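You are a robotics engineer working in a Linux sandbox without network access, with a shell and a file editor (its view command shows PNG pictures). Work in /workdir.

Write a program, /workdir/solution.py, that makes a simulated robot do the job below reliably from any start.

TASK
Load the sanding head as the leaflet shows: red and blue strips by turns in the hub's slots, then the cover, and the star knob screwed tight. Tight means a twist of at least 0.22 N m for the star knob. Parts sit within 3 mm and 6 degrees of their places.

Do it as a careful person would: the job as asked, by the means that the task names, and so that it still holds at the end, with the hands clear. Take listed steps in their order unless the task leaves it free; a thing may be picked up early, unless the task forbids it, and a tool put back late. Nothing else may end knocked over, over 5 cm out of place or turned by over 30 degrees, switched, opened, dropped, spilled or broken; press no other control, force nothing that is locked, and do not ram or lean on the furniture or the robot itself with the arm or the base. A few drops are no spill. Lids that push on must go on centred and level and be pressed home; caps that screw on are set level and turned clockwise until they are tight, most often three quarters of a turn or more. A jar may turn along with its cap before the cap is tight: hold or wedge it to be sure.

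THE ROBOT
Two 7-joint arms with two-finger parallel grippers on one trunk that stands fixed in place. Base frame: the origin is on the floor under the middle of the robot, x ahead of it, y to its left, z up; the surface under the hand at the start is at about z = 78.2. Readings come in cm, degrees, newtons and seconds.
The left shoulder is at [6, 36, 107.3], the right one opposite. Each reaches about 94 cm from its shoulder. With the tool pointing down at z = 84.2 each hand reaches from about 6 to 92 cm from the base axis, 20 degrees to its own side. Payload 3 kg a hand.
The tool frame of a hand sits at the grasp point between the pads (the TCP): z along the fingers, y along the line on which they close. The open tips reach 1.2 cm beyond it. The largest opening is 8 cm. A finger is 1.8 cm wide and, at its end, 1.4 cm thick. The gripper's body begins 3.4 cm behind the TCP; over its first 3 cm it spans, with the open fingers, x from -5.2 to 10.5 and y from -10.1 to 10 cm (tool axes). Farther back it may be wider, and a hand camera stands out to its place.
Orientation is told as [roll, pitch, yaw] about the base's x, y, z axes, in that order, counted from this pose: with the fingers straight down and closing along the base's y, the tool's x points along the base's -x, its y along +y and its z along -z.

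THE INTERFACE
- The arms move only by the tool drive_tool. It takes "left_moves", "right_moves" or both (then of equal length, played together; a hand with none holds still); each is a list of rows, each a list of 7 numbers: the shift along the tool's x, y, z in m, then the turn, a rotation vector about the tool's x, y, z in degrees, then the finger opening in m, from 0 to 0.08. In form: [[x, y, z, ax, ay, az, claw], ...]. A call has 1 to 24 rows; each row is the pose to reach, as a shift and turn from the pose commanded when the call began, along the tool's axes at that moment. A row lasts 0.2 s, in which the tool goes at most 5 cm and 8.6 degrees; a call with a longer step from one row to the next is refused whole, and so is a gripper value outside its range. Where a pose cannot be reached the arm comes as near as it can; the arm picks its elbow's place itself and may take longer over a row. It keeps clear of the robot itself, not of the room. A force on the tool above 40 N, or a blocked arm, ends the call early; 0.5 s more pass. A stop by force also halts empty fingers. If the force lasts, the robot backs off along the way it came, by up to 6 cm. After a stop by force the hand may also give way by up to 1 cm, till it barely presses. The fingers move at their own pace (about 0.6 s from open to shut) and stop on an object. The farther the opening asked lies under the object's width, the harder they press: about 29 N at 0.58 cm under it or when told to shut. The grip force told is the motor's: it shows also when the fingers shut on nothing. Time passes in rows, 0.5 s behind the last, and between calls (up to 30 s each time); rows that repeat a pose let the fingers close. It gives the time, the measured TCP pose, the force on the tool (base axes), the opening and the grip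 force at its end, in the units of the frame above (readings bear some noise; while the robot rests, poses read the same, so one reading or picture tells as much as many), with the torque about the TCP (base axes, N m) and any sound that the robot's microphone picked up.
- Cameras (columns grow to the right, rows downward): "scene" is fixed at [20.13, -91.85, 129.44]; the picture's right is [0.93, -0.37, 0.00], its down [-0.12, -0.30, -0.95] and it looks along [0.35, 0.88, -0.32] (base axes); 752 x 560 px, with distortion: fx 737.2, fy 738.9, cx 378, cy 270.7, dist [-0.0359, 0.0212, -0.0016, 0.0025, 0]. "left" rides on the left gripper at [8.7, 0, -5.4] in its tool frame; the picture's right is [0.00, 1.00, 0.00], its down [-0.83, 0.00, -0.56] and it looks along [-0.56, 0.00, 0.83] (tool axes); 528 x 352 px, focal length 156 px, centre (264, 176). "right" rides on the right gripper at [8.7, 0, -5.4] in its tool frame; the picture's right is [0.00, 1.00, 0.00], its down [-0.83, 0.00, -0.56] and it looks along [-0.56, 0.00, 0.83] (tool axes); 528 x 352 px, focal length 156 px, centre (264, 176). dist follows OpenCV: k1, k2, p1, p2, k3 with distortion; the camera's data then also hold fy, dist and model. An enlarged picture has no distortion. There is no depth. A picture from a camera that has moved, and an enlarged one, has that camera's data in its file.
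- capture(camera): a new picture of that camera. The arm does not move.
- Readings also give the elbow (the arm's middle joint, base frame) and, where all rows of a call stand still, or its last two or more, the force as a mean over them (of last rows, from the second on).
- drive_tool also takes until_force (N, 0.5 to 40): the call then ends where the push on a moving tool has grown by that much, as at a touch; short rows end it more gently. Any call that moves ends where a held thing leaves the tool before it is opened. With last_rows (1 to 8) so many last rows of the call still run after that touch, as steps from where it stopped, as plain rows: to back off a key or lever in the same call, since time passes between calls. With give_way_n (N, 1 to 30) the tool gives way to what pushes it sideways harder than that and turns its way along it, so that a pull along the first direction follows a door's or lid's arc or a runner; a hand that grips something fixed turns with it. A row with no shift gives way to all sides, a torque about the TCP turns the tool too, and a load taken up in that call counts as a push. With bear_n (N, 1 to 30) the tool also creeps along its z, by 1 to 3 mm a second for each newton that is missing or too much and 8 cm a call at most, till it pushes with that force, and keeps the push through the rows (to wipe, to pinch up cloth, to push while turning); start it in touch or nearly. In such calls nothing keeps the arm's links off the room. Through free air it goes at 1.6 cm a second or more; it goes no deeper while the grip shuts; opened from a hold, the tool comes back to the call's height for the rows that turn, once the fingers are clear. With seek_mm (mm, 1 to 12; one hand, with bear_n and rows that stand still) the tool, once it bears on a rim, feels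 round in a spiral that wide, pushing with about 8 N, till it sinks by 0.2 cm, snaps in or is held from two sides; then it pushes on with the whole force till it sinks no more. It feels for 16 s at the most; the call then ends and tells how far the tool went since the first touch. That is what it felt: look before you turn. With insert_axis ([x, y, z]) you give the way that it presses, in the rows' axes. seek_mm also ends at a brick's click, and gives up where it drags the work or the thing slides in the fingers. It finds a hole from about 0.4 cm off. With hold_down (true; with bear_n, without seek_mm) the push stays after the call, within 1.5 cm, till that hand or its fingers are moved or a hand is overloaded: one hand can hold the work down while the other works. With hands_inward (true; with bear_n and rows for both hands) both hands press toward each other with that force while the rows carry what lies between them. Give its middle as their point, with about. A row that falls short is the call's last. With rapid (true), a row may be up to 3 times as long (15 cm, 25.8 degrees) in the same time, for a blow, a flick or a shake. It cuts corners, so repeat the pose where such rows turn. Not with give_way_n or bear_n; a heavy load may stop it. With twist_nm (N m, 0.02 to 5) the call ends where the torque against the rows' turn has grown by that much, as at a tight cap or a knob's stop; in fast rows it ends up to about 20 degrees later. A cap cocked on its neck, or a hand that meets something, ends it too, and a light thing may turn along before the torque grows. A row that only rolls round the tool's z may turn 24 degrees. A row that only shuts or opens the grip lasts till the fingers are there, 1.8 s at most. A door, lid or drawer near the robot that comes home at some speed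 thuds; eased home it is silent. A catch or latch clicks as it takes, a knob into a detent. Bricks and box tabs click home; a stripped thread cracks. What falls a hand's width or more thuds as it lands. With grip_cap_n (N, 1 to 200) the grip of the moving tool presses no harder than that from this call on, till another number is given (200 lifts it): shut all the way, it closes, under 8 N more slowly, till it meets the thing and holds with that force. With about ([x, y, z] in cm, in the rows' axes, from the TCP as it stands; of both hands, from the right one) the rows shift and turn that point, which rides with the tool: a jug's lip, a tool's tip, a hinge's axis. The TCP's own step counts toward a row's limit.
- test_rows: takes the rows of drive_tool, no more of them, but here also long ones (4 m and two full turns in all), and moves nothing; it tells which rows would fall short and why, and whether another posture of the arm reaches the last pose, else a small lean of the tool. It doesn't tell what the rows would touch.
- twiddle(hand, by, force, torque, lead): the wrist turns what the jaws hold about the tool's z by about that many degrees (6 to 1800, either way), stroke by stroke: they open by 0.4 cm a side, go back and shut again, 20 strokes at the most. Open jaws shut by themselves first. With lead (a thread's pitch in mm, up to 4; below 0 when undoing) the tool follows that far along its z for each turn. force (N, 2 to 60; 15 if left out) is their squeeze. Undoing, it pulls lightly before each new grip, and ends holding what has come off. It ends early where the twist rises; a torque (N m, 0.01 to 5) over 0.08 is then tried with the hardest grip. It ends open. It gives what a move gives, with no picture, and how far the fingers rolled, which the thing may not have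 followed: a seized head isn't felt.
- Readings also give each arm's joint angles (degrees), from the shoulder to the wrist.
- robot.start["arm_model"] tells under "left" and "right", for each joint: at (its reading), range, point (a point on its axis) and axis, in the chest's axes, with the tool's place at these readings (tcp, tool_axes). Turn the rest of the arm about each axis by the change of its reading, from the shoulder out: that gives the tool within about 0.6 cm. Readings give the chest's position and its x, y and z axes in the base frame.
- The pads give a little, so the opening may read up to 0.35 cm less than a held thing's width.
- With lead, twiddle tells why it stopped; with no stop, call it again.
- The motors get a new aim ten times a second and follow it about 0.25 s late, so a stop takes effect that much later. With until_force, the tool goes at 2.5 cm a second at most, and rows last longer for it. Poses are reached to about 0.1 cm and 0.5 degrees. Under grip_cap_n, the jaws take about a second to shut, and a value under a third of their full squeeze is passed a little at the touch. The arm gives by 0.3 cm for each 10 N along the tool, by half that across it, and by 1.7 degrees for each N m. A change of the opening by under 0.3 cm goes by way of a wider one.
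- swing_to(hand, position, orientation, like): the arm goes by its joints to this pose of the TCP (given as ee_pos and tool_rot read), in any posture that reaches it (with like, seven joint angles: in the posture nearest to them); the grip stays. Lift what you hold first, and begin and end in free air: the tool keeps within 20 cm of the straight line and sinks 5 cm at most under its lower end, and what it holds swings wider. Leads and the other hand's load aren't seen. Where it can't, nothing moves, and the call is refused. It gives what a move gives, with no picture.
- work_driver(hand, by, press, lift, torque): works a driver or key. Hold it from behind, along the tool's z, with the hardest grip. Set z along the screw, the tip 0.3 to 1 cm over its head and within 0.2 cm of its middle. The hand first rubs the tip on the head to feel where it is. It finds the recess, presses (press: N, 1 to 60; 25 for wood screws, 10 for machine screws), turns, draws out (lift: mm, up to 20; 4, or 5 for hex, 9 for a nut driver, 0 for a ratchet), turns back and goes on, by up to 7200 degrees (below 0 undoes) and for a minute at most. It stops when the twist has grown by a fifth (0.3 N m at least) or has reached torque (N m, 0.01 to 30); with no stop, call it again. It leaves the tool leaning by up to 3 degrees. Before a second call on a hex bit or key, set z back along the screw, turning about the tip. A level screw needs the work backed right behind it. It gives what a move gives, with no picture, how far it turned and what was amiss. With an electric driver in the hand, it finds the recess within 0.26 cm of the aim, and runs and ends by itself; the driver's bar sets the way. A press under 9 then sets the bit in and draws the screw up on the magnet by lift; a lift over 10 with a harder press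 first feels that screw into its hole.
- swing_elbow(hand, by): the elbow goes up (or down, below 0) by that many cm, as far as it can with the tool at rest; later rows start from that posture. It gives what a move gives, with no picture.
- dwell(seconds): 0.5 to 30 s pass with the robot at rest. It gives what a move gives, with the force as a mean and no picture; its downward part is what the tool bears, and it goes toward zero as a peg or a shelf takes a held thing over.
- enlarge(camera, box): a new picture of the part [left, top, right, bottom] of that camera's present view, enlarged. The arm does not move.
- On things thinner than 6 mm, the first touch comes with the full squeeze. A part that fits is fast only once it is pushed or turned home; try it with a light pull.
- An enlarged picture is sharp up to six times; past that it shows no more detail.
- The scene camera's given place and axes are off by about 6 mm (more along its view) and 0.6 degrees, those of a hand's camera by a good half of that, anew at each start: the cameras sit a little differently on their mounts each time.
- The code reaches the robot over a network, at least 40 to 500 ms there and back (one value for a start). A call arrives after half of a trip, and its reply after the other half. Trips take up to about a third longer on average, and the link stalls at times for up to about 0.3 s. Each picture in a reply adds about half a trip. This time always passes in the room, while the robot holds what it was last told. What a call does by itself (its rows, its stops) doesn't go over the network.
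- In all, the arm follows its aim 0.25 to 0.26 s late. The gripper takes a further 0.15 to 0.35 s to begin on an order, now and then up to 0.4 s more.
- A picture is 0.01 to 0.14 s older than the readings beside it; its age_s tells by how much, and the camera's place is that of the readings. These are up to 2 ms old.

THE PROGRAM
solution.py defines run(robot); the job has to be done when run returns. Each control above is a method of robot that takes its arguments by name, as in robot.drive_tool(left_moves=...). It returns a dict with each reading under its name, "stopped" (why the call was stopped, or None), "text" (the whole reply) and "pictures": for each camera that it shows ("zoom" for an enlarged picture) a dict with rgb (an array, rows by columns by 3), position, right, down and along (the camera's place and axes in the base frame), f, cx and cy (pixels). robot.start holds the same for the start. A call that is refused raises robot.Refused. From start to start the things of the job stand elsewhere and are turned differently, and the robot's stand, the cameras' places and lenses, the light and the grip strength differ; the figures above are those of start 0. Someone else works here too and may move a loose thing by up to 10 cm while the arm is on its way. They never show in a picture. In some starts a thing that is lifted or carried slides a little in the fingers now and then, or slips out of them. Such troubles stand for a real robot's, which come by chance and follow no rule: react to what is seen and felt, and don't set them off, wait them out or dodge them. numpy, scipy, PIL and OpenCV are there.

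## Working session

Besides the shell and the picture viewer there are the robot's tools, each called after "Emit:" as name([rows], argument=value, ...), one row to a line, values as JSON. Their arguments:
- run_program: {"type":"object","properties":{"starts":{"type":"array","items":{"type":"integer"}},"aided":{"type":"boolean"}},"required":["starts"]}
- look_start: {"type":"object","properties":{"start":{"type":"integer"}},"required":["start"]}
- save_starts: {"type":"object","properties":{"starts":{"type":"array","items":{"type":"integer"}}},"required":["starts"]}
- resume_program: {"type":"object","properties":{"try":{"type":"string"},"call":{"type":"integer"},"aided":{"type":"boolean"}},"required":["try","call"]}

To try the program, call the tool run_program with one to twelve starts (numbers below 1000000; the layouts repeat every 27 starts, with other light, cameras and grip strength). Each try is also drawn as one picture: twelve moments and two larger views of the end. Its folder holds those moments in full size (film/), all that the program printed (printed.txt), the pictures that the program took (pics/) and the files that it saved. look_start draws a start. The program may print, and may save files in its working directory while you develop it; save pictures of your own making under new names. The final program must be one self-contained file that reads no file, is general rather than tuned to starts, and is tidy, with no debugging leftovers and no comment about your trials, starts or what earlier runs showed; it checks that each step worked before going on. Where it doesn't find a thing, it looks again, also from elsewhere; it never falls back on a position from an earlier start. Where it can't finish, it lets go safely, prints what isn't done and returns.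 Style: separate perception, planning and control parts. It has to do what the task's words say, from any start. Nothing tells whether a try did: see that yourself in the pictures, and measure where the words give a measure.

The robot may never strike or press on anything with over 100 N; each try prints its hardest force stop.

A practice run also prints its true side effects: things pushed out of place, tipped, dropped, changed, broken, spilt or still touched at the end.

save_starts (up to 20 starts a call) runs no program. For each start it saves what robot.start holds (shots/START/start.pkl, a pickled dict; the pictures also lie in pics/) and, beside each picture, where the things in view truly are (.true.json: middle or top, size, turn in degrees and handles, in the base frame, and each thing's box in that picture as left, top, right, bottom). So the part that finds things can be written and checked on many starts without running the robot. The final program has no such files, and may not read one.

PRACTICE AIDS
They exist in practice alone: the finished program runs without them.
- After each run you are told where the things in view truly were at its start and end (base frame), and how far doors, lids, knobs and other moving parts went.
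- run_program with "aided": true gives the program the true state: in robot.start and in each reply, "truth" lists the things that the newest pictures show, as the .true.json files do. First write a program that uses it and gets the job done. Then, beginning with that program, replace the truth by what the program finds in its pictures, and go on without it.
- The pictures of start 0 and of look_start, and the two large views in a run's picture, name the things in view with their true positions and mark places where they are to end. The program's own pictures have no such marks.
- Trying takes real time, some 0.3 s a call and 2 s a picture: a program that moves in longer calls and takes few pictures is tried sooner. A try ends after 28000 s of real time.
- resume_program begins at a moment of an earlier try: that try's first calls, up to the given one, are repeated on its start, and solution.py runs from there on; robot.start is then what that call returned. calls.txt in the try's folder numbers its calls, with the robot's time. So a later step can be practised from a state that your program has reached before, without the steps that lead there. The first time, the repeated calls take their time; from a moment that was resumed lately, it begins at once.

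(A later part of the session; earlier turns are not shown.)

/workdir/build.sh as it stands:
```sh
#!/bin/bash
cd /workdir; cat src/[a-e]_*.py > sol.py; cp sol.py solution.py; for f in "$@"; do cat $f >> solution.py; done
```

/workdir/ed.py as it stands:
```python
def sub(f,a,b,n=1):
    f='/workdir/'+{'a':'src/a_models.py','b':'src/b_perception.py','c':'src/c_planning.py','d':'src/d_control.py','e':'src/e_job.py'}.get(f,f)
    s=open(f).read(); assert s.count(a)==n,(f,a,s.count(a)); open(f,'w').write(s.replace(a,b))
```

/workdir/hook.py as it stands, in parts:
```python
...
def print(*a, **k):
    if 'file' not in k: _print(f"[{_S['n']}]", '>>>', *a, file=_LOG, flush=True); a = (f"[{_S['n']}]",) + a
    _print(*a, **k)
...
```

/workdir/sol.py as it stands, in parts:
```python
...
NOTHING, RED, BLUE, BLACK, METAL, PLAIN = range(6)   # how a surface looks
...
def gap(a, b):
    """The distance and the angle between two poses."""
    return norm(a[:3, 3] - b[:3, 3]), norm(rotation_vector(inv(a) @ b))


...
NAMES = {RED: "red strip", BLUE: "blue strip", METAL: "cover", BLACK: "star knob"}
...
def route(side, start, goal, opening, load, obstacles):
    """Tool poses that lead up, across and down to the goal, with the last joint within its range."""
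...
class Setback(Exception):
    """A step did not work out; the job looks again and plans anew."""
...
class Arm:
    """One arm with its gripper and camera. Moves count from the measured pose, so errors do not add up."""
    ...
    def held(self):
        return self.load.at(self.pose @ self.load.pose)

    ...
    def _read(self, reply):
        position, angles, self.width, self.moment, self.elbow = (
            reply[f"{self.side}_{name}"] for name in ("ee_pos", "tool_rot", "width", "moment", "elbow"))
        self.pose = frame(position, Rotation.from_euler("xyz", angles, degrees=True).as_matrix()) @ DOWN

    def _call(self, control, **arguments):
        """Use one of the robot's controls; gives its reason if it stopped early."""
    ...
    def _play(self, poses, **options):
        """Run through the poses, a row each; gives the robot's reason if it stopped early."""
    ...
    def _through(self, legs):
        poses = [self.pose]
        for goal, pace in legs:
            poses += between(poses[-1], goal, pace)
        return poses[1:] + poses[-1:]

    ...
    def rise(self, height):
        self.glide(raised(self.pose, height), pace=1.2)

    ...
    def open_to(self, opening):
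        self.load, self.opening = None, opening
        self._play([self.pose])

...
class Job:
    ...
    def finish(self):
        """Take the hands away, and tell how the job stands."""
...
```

Emit:
run_program(starts=[60,64,65,66,69,72,73,74], aided=false)

```text
start 60: the program ran to its end; ended at 309 s after 123 calls; force stops 0; side effects: head hub is still touched; head strip is still touched; picture: runs/027_start60/film.png
truly, at the start (base frame, cm): red sanding strip middle [62.4, 14.8, 81.6], turned -91.0 degrees; blue sanding strip middle [67.0, 14.7, 81.6], turned -91.0 degrees; red sanding strip middle [76.2, 14.5, 81.6], turned -91.0 degrees; blue sanding strip middle [71.6, 14.6, 81.6], turned -91.0 degrees; red sanding strip middle [64.9, -15.5, 81.6], turned -90.0 degrees; blue sanding strip middle [80.8, 14.5, 81.6], turned -91.0 degrees; red sanding strip middle [69.5, -15.5, 81.6], turned -90.0 degrees; blue sanding strip middle [60.3, -15.5, 81.6], turned -90.0 degrees; red sanding strip middle [74.1, -15.5, 81.6], turned -90.0 degrees; blue sanding strip middle [78.7, -15.5, 81.6], turned -90.0 degrees; hub cover middle [67.4, 24.8, 79.9], turned 44.0 degrees; star knob middle [55.4, -35.8, 79.5], turned -155.0 degrees; rough wooden holder middle [63.5, 42.0, 81.4], turned -160.0 degrees; parts board middle [71.7, 19.1, 79.3], turned -91.0 degrees; parts board middle [69.5, -20.0, 79.3], turned -90.0 degrees; rough wooden holder middle [72.0, 44.0, 81.4], turned -162.0 degrees
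truly, at the end (base frame, cm): red sanding strip middle [62.5, -1.6, 84.2], turned -162.0 degrees; blue sanding strip middle [66.8, 14.7, 81.6], turned -91.0 degrees; red sanding strip middle [70.6, 4.3, 84.2], turned 54.0 degrees; blue sanding strip middle [71.5, 14.6, 81.6], turned -91.0 degrees; red sanding strip middle [64.4, 4.3, 84.3], turned 126.0 degrees; blue sanding strip middle [80.7, 14.4, 81.6], turned -91.0 degrees; red sanding strip middle [67.5, -5.3, 84.2], turned -90.0 degrees; blue sanding strip middle [60.3, -15.5, 81.6], turned -90.0 degrees; red sanding strip middle [72.5, -1.6, 85.9], turned -18.0 degrees; blue sanding strip middle [78.7, -15.5, 81.6], turned -90.0 degrees; hub cover middle [67.3, 24.8, 79.9], turned 44.0 degrees; star knob middle [55.4, -35.8, 79.5], turned -155.0 degrees; slotted hub middle [67.5, 0.0, 83.8], turned -90.0 degrees; parts board middle [69.5, -20.0, 79.3], turned -90.0 degrees; parts board middle [71.5, 19.1, 79.3], turned -91.0 degrees; sanding head leaflet middle [96.4, 8.1, 91.5], turned -94.0 degrees
truly, parts that move: grinder switch slides from 0 (shut) to 12 (open) mm: -0 at the start, -0 to -0 on the way, -0 at the end; speed dial turns from 0 (shut) to 180 (open) degrees: 90 at the start, 90 to 90 on the way, 90 at the end; sanding pad turns from 0 (shut) to 360 (open) degrees: -0 at the start, -0 to -0 on the way, -0 at the end
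[123] ", line 2038, in run
    job.work()
    ~~~~~~~~^^
  File "solution.py", line 2019, in work
    self.complete(looks)
    ~~~~~~~~~~~~~^^^^^^^
  File "solution.py", line 2006, in complete
    elif not self.advance(looks):
             ~~~~~~~~~~~~^^^^^^^
  File "solution.py", line 1973, in advance
    {Move: self.transfer, Drag: self.drag, Carry: self.carry}[type(action)](action)
    ~~~~~~~~~~~~~~~~~~~~~~~~~~~~~~~~~~~~~~~~~~~~~~~~~~~~~~~~~~~~~~~~~~~~~~~^^^^^^^^
  File "solution.py", line 1879, in transfer
    self.put(arm, move.place, move.goal)
    ~~~~~~~~^^^^^^^^^^^^^^^^^^^^^^^^^^^^
  File "solution.py", line 1850, in put
    went_in = arm.insert(home, place.depth, short)
  File "solution.py", line 1547, in insert
    lower()
    ~~~~~^^
  File "solution.py", line 1541, in lower
    self.feel([(raised(home, level), pace) for level, pace in stages if level < height()], 7.0)
    ~~~~~~~~~^^^^^^^^^^^^^^^^^^^^^^^^^^^^^^^^^^^^^^^^^^^^^^^^^^^^^^^^^^^^^^^^^^^^^^^^^^^^^^^^^^
  File "solution.py", line 1524, in feel
    if not stopped and gap(self.pose, legs[-1][0])[0] > 0.25:       # a stretched arm lags
                                      ~~~~^^^^
IndexError: list index out of range

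[123] calls 123 robot s 308.8 real s 422 cpu 40 MB 318

start 64: the program ran to its end; ended at 809 s after 329 calls; force stops 0; side effects: none; picture: runs/027_start64/film.png
truly, at the start (base frame, cm): red sanding strip middle [60.5, 9.4, 81.6], turned -92.0 degrees; blue sanding strip middle [65.1, 9.3, 81.6], turned -92.0 degrees; red sanding strip middle [74.3, 9.0, 81.6], turned -92.0 degrees; blue sanding strip middle [69.7, 9.2, 81.6], turned -92.0 degrees; red sanding strip middle [65.4, -21.5, 81.6], turned -91.0 degrees; blue sanding strip middle [78.9, 8.9, 81.6], turned -92.0 degrees; red sanding strip middle [70.0, -21.6, 81.6], turned -91.0 degrees; blue sanding strip middle [60.8, -21.5, 81.6], turned -91.0 degrees; red sanding strip middle [74.6, -21.7, 81.6], turned -91.0 degrees; blue sanding strip middle [79.2, -21.7, 81.6], turned -91.0 degrees; hub cover middle [63.1, 23.3, 79.9], turned 75.0 degrees; star knob middle [72.5, -35.4, 80.4], turned 120.0 degrees; parts board middle [69.9, -26.1, 79.3], turned -91.0 degrees; parts board middle [69.9, 13.6, 79.3], turned -92.0 degrees; grinder switch middle [79.8, -49.6, 85.0], slid to -0.0 (shut 0.0, open 1.2); rough wooden holder middle [63.5, 37.0, 81.4], turned -160.0 degrees
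truly, at the end (base frame, cm): red sanding strip middle [64.2, -0.6, 84.2], turned 126.0 degrees; blue sanding strip middle [70.5, -9.1, 84.2], turned -54.0 degrees; red sanding strip middle [70.5, -0.5, 84.2], turned 54.0 degrees; blue sanding strip middle [62.3, -3.2, 84.2], turned 162.0 degrees; red sanding strip middle [62.4, -6.5, 84.2], turned -162.0 degrees; blue sanding strip middle [72.4, -3.2, 84.2], turned 18.0 degrees; red sanding strip middle [67.4, -10.1, 84.2], turned -90.0 degrees; blue sanding strip middle [64.3, -9.1, 84.2], turned -126.0 degrees; red sanding strip middle [72.4, -6.4, 84.2], turned -18.0 degrees; blue sanding strip middle [67.3, 0.5, 84.2], turned 90.0 degrees; hub cover middle [67.3, -4.9, 87.6], turned 71.0 degrees; star knob middle [67.4, -4.8, 89.7], turned 132.0 degrees; rough wooden holder middle [63.5, 37.0, 81.4], turned -160.0 degrees; speed dial middle [68.9, -51.8, 80.7], turned to 90.0 degrees (shut 0.0, open 180.0); rough wooden holder middle [70.0, 54.0, 81.4], turned -110.0 degrees; rough wooden holder middle [72.0, 39.0, 81.4], turned -162.0 degrees
truly, parts that move: grinder switch slides from 0 (shut) to 12 (open) mm: -0 at the start, -0 to -0 on the way, -0 at the end; speed dial turns from 0 (shut) to 180 (open) degrees: 90 at the start, 90 to 90 on the way, 90 at the end; sanding pad turns from 0 (shut) to 360 (open) degrees: -0 at the start, -0 to -0 on the way, -0 at the end
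[329] Done: all parts are home, and the star knob is tightened to 0.62 N m.
[329] calls 329 robot s 809.3 real s 1221 cpu 90 MB 303

start 65: the program ran to its end; ended at 841 s after 333 calls; force stops 0; side effects: none; picture: runs/027_start65/film.png
truly, at the start (base frame, cm): red sanding strip middle [57.4, 10.2, 81.6], turned -88.0 degrees; blue sanding strip middle [62.0, 10.4, 81.6], turned -88.0 degrees; red sanding strip middle [71.1, 10.8, 81.6], turned -88.0 degrees; blue sanding strip middle [66.6, 10.6, 81.6], turned -88.0 degrees; red sanding strip middle [62.3, -20.3, 81.6], turned -90.0 degrees; blue sanding strip middle [75.7, 11.0, 81.6], turned -88.0 degrees; red sanding strip middle [66.9, -20.3, 81.6], turned -90.0 degrees; blue sanding strip middle [57.7, -20.2, 81.6], turned -90.0 degrees; red sanding strip middle [71.5, -20.3, 81.6], turned -90.0 degrees; blue sanding strip middle [76.1, -20.3, 81.6], turned -90.0 degrees; hub cover middle [64.6, 24.3, 79.9], turned 77.0 degrees; star knob middle [69.2, -30.8, 80.4], turned -34.0 degrees; parts board middle [66.4, 15.1, 79.3], turned -88.0 degrees; rough wooden holder middle [63.5, 37.0, 81.4], turned -160.0 degrees; rough wooden holder middle [72.0, 39.0, 81.4], turned -162.0 degrees; parts board middle [66.9, -24.8, 79.3], turned -90.0 degrees
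truly, at the end (base frame, cm): red sanding strip middle [64.3, -0.8, 84.2], turned 126.0 degrees; blue sanding strip middle [70.6, -9.3, 84.2], turned -54.0 degrees; red sanding strip middle [70.6, -0.8, 84.2], turned 54.0 degrees; blue sanding strip middle [62.4, -3.4, 84.2], turned 162.0 degrees; red sanding strip middle [62.4, -6.7, 84.2], turned -162.0 degrees; blue sanding strip middle [72.5, -3.4, 84.2], turned 18.0 degrees; red sanding strip middle [67.4, -10.3, 84.2], turned -90.0 degrees; blue sanding strip middle [64.3, -9.3, 84.2], turned -126.0 degrees; red sanding strip middle [72.5, -6.7, 84.2], turned -18.0 degrees; blue sanding strip middle [67.4, 0.3, 84.2], turned 90.0 degrees; hub cover middle [67.5, -5.0, 87.6], turned 72.0 degrees; star knob middle [67.4, -5.0, 89.7], turned -21.0 degrees; rough wooden holder middle [63.5, 37.0, 81.4], turned -160.0 degrees; rough wooden holder middle [70.0, 54.0, 81.4], turned -110.0 degrees; rough wooden holder middle [72.0, 39.0, 81.4], turned -162.0 degrees; grinder switch middle [79.8, -49.6, 85.0], slid to -0.0 (shut 0.0, open 1.2)
truly, parts that move: grinder switch slides from 0 (shut) to 12 (open) mm: -0 at the start, -0 to -0 on the way, -0 at the end; speed dial turns from 0 (shut) to 180 (open) degrees: 90 at the start, 90 to 90 on the way, 90 at the end
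[333] Done: all parts are home, and the star knob is tightened to 0.68 N m.
[333] calls 333 robot s 840.4 real s 1213 cpu 95 MB 311

start 66: the program ran to its end; ended at 884 s after 317 calls; force stops 0; side effects: none; picture: runs/027_start66/film.png
truly, at the start (base frame, cm): red sanding strip middle [60.9, 25.2, 81.6], turned -90.0 degrees; blue sanding strip middle [65.5, 25.2, 81.6], turned -90.0 degrees; red sanding strip middle [74.7, 25.3, 81.6], turned -90.0 degrees; blue sanding strip middle [70.1, 25.3, 81.6], turned -90.0 degrees; red sanding strip middle [61.9, -6.1, 81.6], turned -92.0 degrees; blue sanding strip middle [79.3, 25.3, 81.6], turned -90.0 degrees; red sanding strip middle [66.5, -6.2, 81.6], turned -92.0 degrees; blue sanding strip middle [57.3, -5.9, 81.6], turned -92.0 degrees; red sanding strip middle [71.0, -6.4, 81.6], turned -92.0 degrees; blue sanding strip middle [75.6, -6.6, 81.6], turned -92.0 degrees; hub cover middle [72.0, 38.2, 79.9], turned -53.0 degrees; star knob middle [59.1, -18.0, 80.4], turned -48.0 degrees; parts board middle [70.1, 29.8, 79.3], turned -90.0 degrees; rough wooden holder middle [63.5, 52.0, 81.4], turned -160.0 degrees; slotted hub middle [67.5, 10.0, 83.8], turned -90.0 degrees; parts board middle [66.3, -10.7, 79.3], turned -92.0 degrees
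truly, at the end (base frame, cm): red sanding strip middle [64.5, 14.2, 84.2], turned 126.0 degrees; blue sanding strip middle [62.5, 11.6, 84.2], turned 162.0 degrees; red sanding strip middle [70.7, 14.2, 84.2], turned 54.0 degrees; blue sanding strip middle [67.6, 15.3, 84.2], turned 90.0 degrees; red sanding strip middle [62.5, 8.3, 84.2], turned -162.0 degrees; blue sanding strip middle [72.6, 11.6, 84.2], turned 18.0 degrees; red sanding strip middle [67.6, 4.7, 84.2], turned -90.0 degrees; blue sanding strip middle [64.5, 5.7, 84.2], turned -126.0 degrees; red sanding strip middle [72.6, 8.3, 84.2], turned -18.0 degrees; blue sanding strip middle [70.7, 5.7, 84.2], turned -54.0 degrees; hub cover middle [67.6, 9.9, 87.6], turned -81.0 degrees; star knob middle [67.6, 10.0, 89.7], turned -129.0 degrees; rough wooden holder middle [63.5, 52.0, 81.4], turned -160.0 degrees; rough wooden holder middle [72.0, 54.0, 81.4], turned -162.0 degrees; speed dial middle [68.9, -36.8, 80.7], turned to 90.0 degrees (shut 0.0, open 180.0); rough wooden holder middle [70.0, 69.0, 81.4], turned -110.0 degrees
truly, parts that move: grinder switch slides from 0 (shut) to 12 (open) mm: -0 at the start, -0 to -0 on the way, -0 at the end; speed dial turns from 0 (shut) to 180 (open) degrees: 90 at the start, 90 to 90 on the way, 90 at the end
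[317] Done: all parts are home, and the star knob is tightened to 0.67 N m.
[317] calls 317 robot s 884.0 real s 1277 cpu 91 MB 309

start 69: the program ran to its end; ended at 761 s after 313 calls; force stops 0; side effects: none; picture: runs/027_start69/film.png
truly, at the start (base frame, cm): red sanding strip middle [61.6, 10.0, 81.6], turned -82.0 degrees; blue sanding strip middle [66.2, 10.6, 81.6], turned -82.0 degrees; red sanding strip middle [75.3, 11.9, 81.6], turned -82.0 degrees; blue sanding strip middle [70.8, 11.2, 81.6], turned -82.0 degrees; red sanding strip middle [63.7, -21.0, 81.6], turned -97.0 degrees; blue sanding strip middle [79.9, 12.5, 81.6], turned -82.0 degrees; red sanding strip middle [68.2, -21.5, 81.6], turned -97.0 degrees; blue sanding strip middle [59.1, -20.4, 81.6], turned -97.0 degrees; red sanding strip middle [72.8, -22.1, 81.6], turned -97.0 degrees; blue sanding strip middle [77.4, -22.7, 81.6], turned -97.0 degrees; hub cover middle [67.6, 23.4, 79.9], turned 22.0 degrees; star knob middle [63.1, -28.9, 80.4], turned -115.0 degrees; parts board middle [67.7, -26.0, 79.3], turned -97.0 degrees; parts board middle [70.2, 15.7, 79.3], turned -82.0 degrees; slotted hub middle [67.5, -5.0, 83.8], turned -90.0 degrees; rough wooden holder middle [63.5, 37.0, 81.4], turned -160.0 degrees
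truly, at the end (base frame, cm): red sanding strip middle [64.4, -0.7, 84.2], turned 126.0 degrees; blue sanding strip middle [62.4, -3.3, 84.2], turned 162.0 degrees; red sanding strip middle [70.6, -0.7, 84.2], turned 54.0 degrees; blue sanding strip middle [64.4, -9.3, 84.2], turned -126.0 degrees; red sanding strip middle [62.4, -6.6, 84.2], turned -162.0 degrees; blue sanding strip middle [72.5, -3.4, 84.2], turned 18.0 degrees; red sanding strip middle [67.4, -10.3, 84.2], turned -90.0 degrees; blue sanding strip middle [70.5, -9.3, 84.2], turned -54.0 degrees; red sanding strip middle [72.5, -6.7, 84.2], turned -18.0 degrees; blue sanding strip middle [67.5, 0.3, 84.2], turned 90.0 degrees; hub cover middle [67.4, -4.9, 87.6], turned 5.0 degrees; star knob middle [67.5, -5.0, 89.7], turned -138.0 degrees; rough wooden holder middle [63.5, 37.0, 81.4], turned -160.0 degrees; speed dial middle [68.9, -51.8, 80.7], turned to 90.0 degrees (shut 0.0, open 180.0); rough wooden holder middle [70.0, 54.0, 81.4], turned -110.0 degrees; hand brush middle [67.0, 73.0, 82.1], turned -82.0 degrees
truly, parts that move: grinder switch slides from 0 (shut) to 12 (open) mm: -0 at the start, -0 to -0 on the way, -0 at the end; speed dial turns from 0 (shut) to 180 (open) degrees: 90 at the start, 90 to 90 on the way, 90 at the end
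[313] Done: all parts are home, and the star knob is tightened to 0.68 N m.
[313] calls 313 robot s 760.5 real s 1089 cpu 90 MB 317

start 72: the program ran to its end; ended at 804 s after 321 calls; force stops 0; side effects: none; picture: runs/027_start72/film.png
truly, at the start (base frame, cm): red sanding strip middle [63.0, 25.0, 81.6], turned -86.0 degrees; blue sanding strip middle [67.6, 25.2, 81.6], turned -86.0 degrees; red sanding strip middle [76.8, 25.8, 81.6], turned -86.0 degrees; blue sanding strip middle [72.2, 25.5, 81.6], turned -86.0 degrees; red sanding strip middle [61.5, -8.1, 81.6], turned -87.0 degrees; blue sanding strip middle [81.4, 26.1, 81.6], turned -86.0 degrees; red sanding strip middle [66.1, -7.8, 81.6], turned -87.0 degrees; blue sanding strip middle [56.9, -8.4, 81.6], turned -87.0 degrees; red sanding strip middle [70.7, -7.6, 81.6], turned -87.0 degrees; blue sanding strip middle [75.3, -7.3, 81.6], turned -87.0 degrees; hub cover middle [73.6, 37.3, 79.9], turned -96.0 degrees; star knob middle [60.3, -14.7, 80.4], turned 32.0 degrees; parts board middle [66.4, -12.3, 79.3], turned -87.0 degrees; grinder switch middle [79.8, -34.6, 85.0], slid to -0.0 (shut 0.0, open 1.2); rough wooden holder middle [63.5, 52.0, 81.4], turned -160.0 degrees; angle grinder middle [76.4, -33.8, 81.6], turned -4.0 degrees
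truly, at the end (base frame, cm): red sanding strip middle [64.5, 14.3, 84.2], turned 126.0 degrees; blue sanding strip middle [62.5, 11.7, 84.2], turned 162.0 degrees; red sanding strip middle [70.7, 14.3, 84.2], turned 54.0 degrees; blue sanding strip middle [72.6, 11.6, 84.2], turned 18.0 degrees; red sanding strip middle [62.5, 8.4, 84.2], turned -162.0 degrees; blue sanding strip middle [67.6, 15.3, 84.2], turned 90.0 degrees; red sanding strip middle [72.6, 8.3, 84.2], turned -18.0 degrees; blue sanding strip middle [64.4, 5.7, 84.2], turned -126.0 degrees; red sanding strip middle [67.5, 4.7, 84.2], turned -90.0 degrees; blue sanding strip middle [70.7, 5.7, 84.2], turned -54.0 degrees; hub cover middle [67.6, 10.0, 87.6], turned -126.0 degrees; star knob middle [67.6, 10.0, 89.7], turned 12.0 degrees; rough wooden holder middle [63.5, 52.0, 81.4], turned -160.0 degrees; speed dial middle [68.9, -36.8, 80.7], turned to 90.0 degrees (shut 0.0, open 180.0); rough wooden holder middle [72.0, 54.0, 81.4], turned -162.0 degrees; rough wooden holder middle [70.0, 69.0, 81.4], turned -110.0 degrees
truly, parts that move: grinder switch slides from 0 (shut) to 12 (open) mm: -0 at the start, -0 to -0 on the way, -0 at the end; speed dial turns from 0 (shut) to 180 (open) degrees: 90 at the start, 90 to 90 on the way, 90 at the end
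[321] Done: all parts are home, and the star knob is tightened to 0.62 N m.
[321] calls 321 robot s 804.1 real s 1216 cpu 97 MB 310

start 73: the program ran to its end; ended at 826 s after 336 calls; force stops 0; side effects: none; picture: runs/027_start73/film.png
truly, at the start (base frame, cm): red sanding strip middle [68.1, 15.2, 81.6], turned -85.0 degrees; blue sanding strip middle [72.7, 15.6, 81.6], turned -85.0 degrees; red sanding strip middle [81.9, 16.4, 81.6], turned -85.0 degrees; blue sanding strip middle [77.3, 16.0, 81.6], turned -85.0 degrees; red sanding strip middle [66.8, -15.3, 81.6], turned -89.0 degrees; blue sanding strip middle [86.5, 16.8, 81.6], turned -85.0 degrees; red sanding strip middle [71.4, -15.2, 81.6], turned -89.0 degrees; blue sanding strip middle [62.2, -15.4, 81.6], turned -89.0 degrees; red sanding strip middle [76.0, -15.1, 81.6], turned -89.0 degrees; blue sanding strip middle [80.6, -15.0, 81.6], turned -89.0 degrees; hub cover middle [75.1, 28.7, 79.9], turned -153.0 degrees; star knob middle [74.4, -27.3, 80.4], turned -99.0 degrees; parts board middle [71.5, -19.7, 79.3], turned -89.0 degrees; slotted hub middle [72.5, 0.0, 83.8], turned -90.0 degrees; parts board middle [76.9, 20.5, 79.3], turned -85.0 degrees; rough wooden holder middle [68.5, 42.0, 81.4], turned -160.0 degrees
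truly, at the end (base frame, cm): red sanding strip middle [75.7, 4.3, 84.2], turned 54.0 degrees; blue sanding strip middle [67.5, 1.7, 84.2], turned 161.0 degrees; red sanding strip middle [77.6, -1.7, 84.2], turned -19.0 degrees; blue sanding strip middle [77.6, 1.7, 84.2], turned 18.0 degrees; red sanding strip middle [67.5, -1.5, 84.2], turned -162.0 degrees; blue sanding strip middle [72.6, 5.3, 84.2], turned 89.0 degrees; red sanding strip middle [69.5, 4.3, 84.2], turned 125.0 degrees; blue sanding strip middle [69.4, -4.2, 84.2], turned -126.0 degrees; red sanding strip middle [72.5, -5.3, 84.2], turned -91.0 degrees; blue sanding strip middle [75.6, -4.3, 84.2], turned -55.0 degrees; hub cover middle [72.6, 0.0, 87.6], turned -169.0 degrees; star knob middle [72.5, 0.0, 89.7], turned -124.0 degrees; rough wooden holder middle [68.5, 42.0, 81.4], turned -160.0 degrees; speed dial middle [73.9, -46.8, 80.7], turned to 90.0 degrees (shut 0.0, open 180.0); rough wooden holder middle [75.0, 59.0, 81.4], turned -110.0 degrees; rough wooden holder middle [77.0, 44.0, 81.4], turned -162.0 degrees
truly, parts that move: grinder switch slides from 0 (shut) to 12 (open) mm: -0 at the start, -0 to -0 on the way, -0 at the end; speed dial turns from 0 (shut) to 180 (open) degrees: 90 at the start, 90 to 90 on the way, 90 at the end
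[336] Done: all parts are home, and the star knob is tightened to 0.61 N m.
[336] calls 336 robot s 826.4 real s 1197 cpu 97 MB 310

start 74: the program ran to its end; ended at 863 s after 347 calls; force stops 0; side effects: none; picture: runs/027_start74/film.png
truly, at the start (base frame, cm): red sanding strip middle [66.7, 10.4, 81.6], turned -88.0 degrees; blue sanding strip middle [71.3, 10.5, 81.6], turned -88.0 degrees; red sanding strip middle [80.5, 10.8, 81.6], turned -88.0 degrees; blue sanding strip middle [75.9, 10.7, 81.6], turned -88.0 degrees; red sanding strip middle [69.9, -22.4, 81.6], turned -92.0 degrees; blue sanding strip middle [85.1, 11.0, 81.6], turned -88.0 degrees; red sanding strip middle [74.5, -22.6, 81.6], turned -92.0 degrees; blue sanding strip middle [65.3, -22.2, 81.6], turned -92.0 degrees; red sanding strip middle [79.1, -22.8, 81.6], turned -92.0 degrees; blue sanding strip middle [83.7, -23.0, 81.6], turned -92.0 degrees; hub cover middle [78.5, 21.5, 79.9], turned -15.0 degrees; star knob middle [69.7, -34.8, 80.4], turned 75.0 degrees; rough wooden holder middle [68.5, 37.0, 81.4], turned -160.0 degrees; parts board middle [75.7, 15.2, 79.3], turned -88.0 degrees; parts board middle [74.3, -27.1, 79.3], turned -92.0 degrees; rough wooden holder middle [77.0, 39.0, 81.4], turned -162.0 degrees
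truly, at the end (base frame, cm): red sanding strip middle [69.3, -0.9, 84.2], turned 125.0 degrees; blue sanding strip middle [67.4, -3.4, 84.2], turned 161.0 degrees; red sanding strip middle [75.6, -0.9, 84.2], turned 53.0 degrees; blue sanding strip middle [77.5, -3.6, 84.2], turned 17.0 degrees; red sanding strip middle [67.4, -6.8, 84.2], turned -163.0 degrees; blue sanding strip middle [72.5, 0.1, 84.2], turned 89.0 degrees; red sanding strip middle [72.3, -10.5, 84.2], turned -91.0 degrees; blue sanding strip middle [75.5, -9.5, 84.2], turned -55.0 degrees; red sanding strip middle [77.4, -6.9, 84.2], turned -19.0 degrees; blue sanding strip middle [69.3, -9.4, 84.2], turned -127.0 degrees; hub cover middle [72.4, -5.2, 87.6], turned 4.0 degrees; star knob middle [72.4, -5.2, 89.7], turned 39.0 degrees; rough wooden holder middle [68.5, 37.0, 81.4], turned -160.0 degrees; speed dial middle [73.9, -51.8, 80.7], turned to 90.0 degrees (shut 0.0, open 180.0); rough wooden holder middle [75.0, 54.0, 81.4], turned -110.0 degrees; rough wooden holder middle [77.0, 39.0, 81.4], turned -162.0 degrees
truly, parts that move: grinder switch slides from 0 (shut) to 12 (open) mm: -0 at the start, -0 to -0 on the way, -0 at the end; speed dial turns from 0 (shut) to 180 (open) degrees: 90 at the start, 90 to 90 on the way, 90 at the end
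[347] Done: all parts are home, and the star knob is tightened to 0.75 N m.
[347] calls 347 robot s 862.5 real s 1260 cpu 95 MB 315
```

```bash
cd /workdir && python - <<'E'
from ed import sub
sub('d','''        stopped = self._play(self._through(legs), until_force=force)
        if not stopped and gap(self.pose, legs[-1][0])[0] > 0.25:       # a stretched arm lags
''','''        poses = self._through(legs)
        stopped = self._play(poses, until_force=force)
        if not stopped and gap(self.pose, poses[-1])[0] > 0.25:         # a stretched arm lags
''')
sub('d','''    def _call(self, control, **arguments):
        """Use one of the robot's controls; gives its reason if it stopped early."""
        try:
            reply = getattr(self.robot, control)(**arguments)
        except self.robot.Refused as refusal:
            raise Setback(f"a move was refused: {refusal}") from refusal
        self._read(reply)
''','''    def _call(self, control, **arguments):
        try:
            return getattr(self.robot, control)(**arguments)
        except self.robot.Refused as refusal:
            raise Setback(f"{control} was refused: {refusal}") from refusal

    def _move(self, control, **arguments):
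        """Move by one of the robot's controls; gives its reason if it stopped early."""
        reply = self._call(control, **arguments)
        self._read(reply)
''')
sub('d','self._call("drive_tool"','self._move("drive_tool"')
sub('d','self._call("swing_elbow"','self._move("swing_elbow"')
sub('d','self.robot.capture(camera=self.side)','self._call("capture", camera=self.side)')
sub('d','self.robot.enlarge(camera=self.side, box=box)','self._call("enlarge", camera=self.side, box=box)')
sub('e','''    except (DeadEnd, Setback, robot.Refused) as reason:
        print(f"Giving up: {reason}.")
    job.finish()''','''    except (DeadEnd, Setback) as reason:
        print(f"Giving up: {reason}.")
    finally:
        job.finish()''')
sub('e','''        self.robot = robot
        self.arms''','''        self.arms''')
E
cat > drop.py <<'E'

# dev only: let parts fall in mid-carry, to exercise the recovery
_rng=np.random.default_rng(); _DR=dict(n=0,at={int(_rng.integers(0,5)),int(_rng.integers(5,11))},looks={int(_rng.choice([METAL,BLACK]))})
_tv=Arm.travel
def _travel(self,goal,obstacles,opening=None):
    if self.load and gap(self.pose,goal)[0]>6:
        _DR['n']+=1
        if _DR['n']-1 in _DR['at'] or self.load.look in _DR['looks']:
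            _DR['looks'].discard(self.load.look)
            poses=self._through((g,3.5) for g in route(self.side,self.pose,goal,self.width,self.load,obstacles))
            k=int(_rng.integers(1,len(poses))); self._play(poses[:k]); load=self.load
            print('DROP',NAMES[load.look],self.held.position); self.open_to(min(8,self.width+1.2)); self.rise(1.0); self.open_to(8.0); self.rise(3); self.load=load; self.opening=0.0; self._play([self.pose])
    return _tv(self,goal,obstacles,opening)
Arm.travel=_travel
E
./build.sh hook.py drop.py; python -c "import solution"; rm -f log.txt rec.pkl
```

```text
(no output)
```

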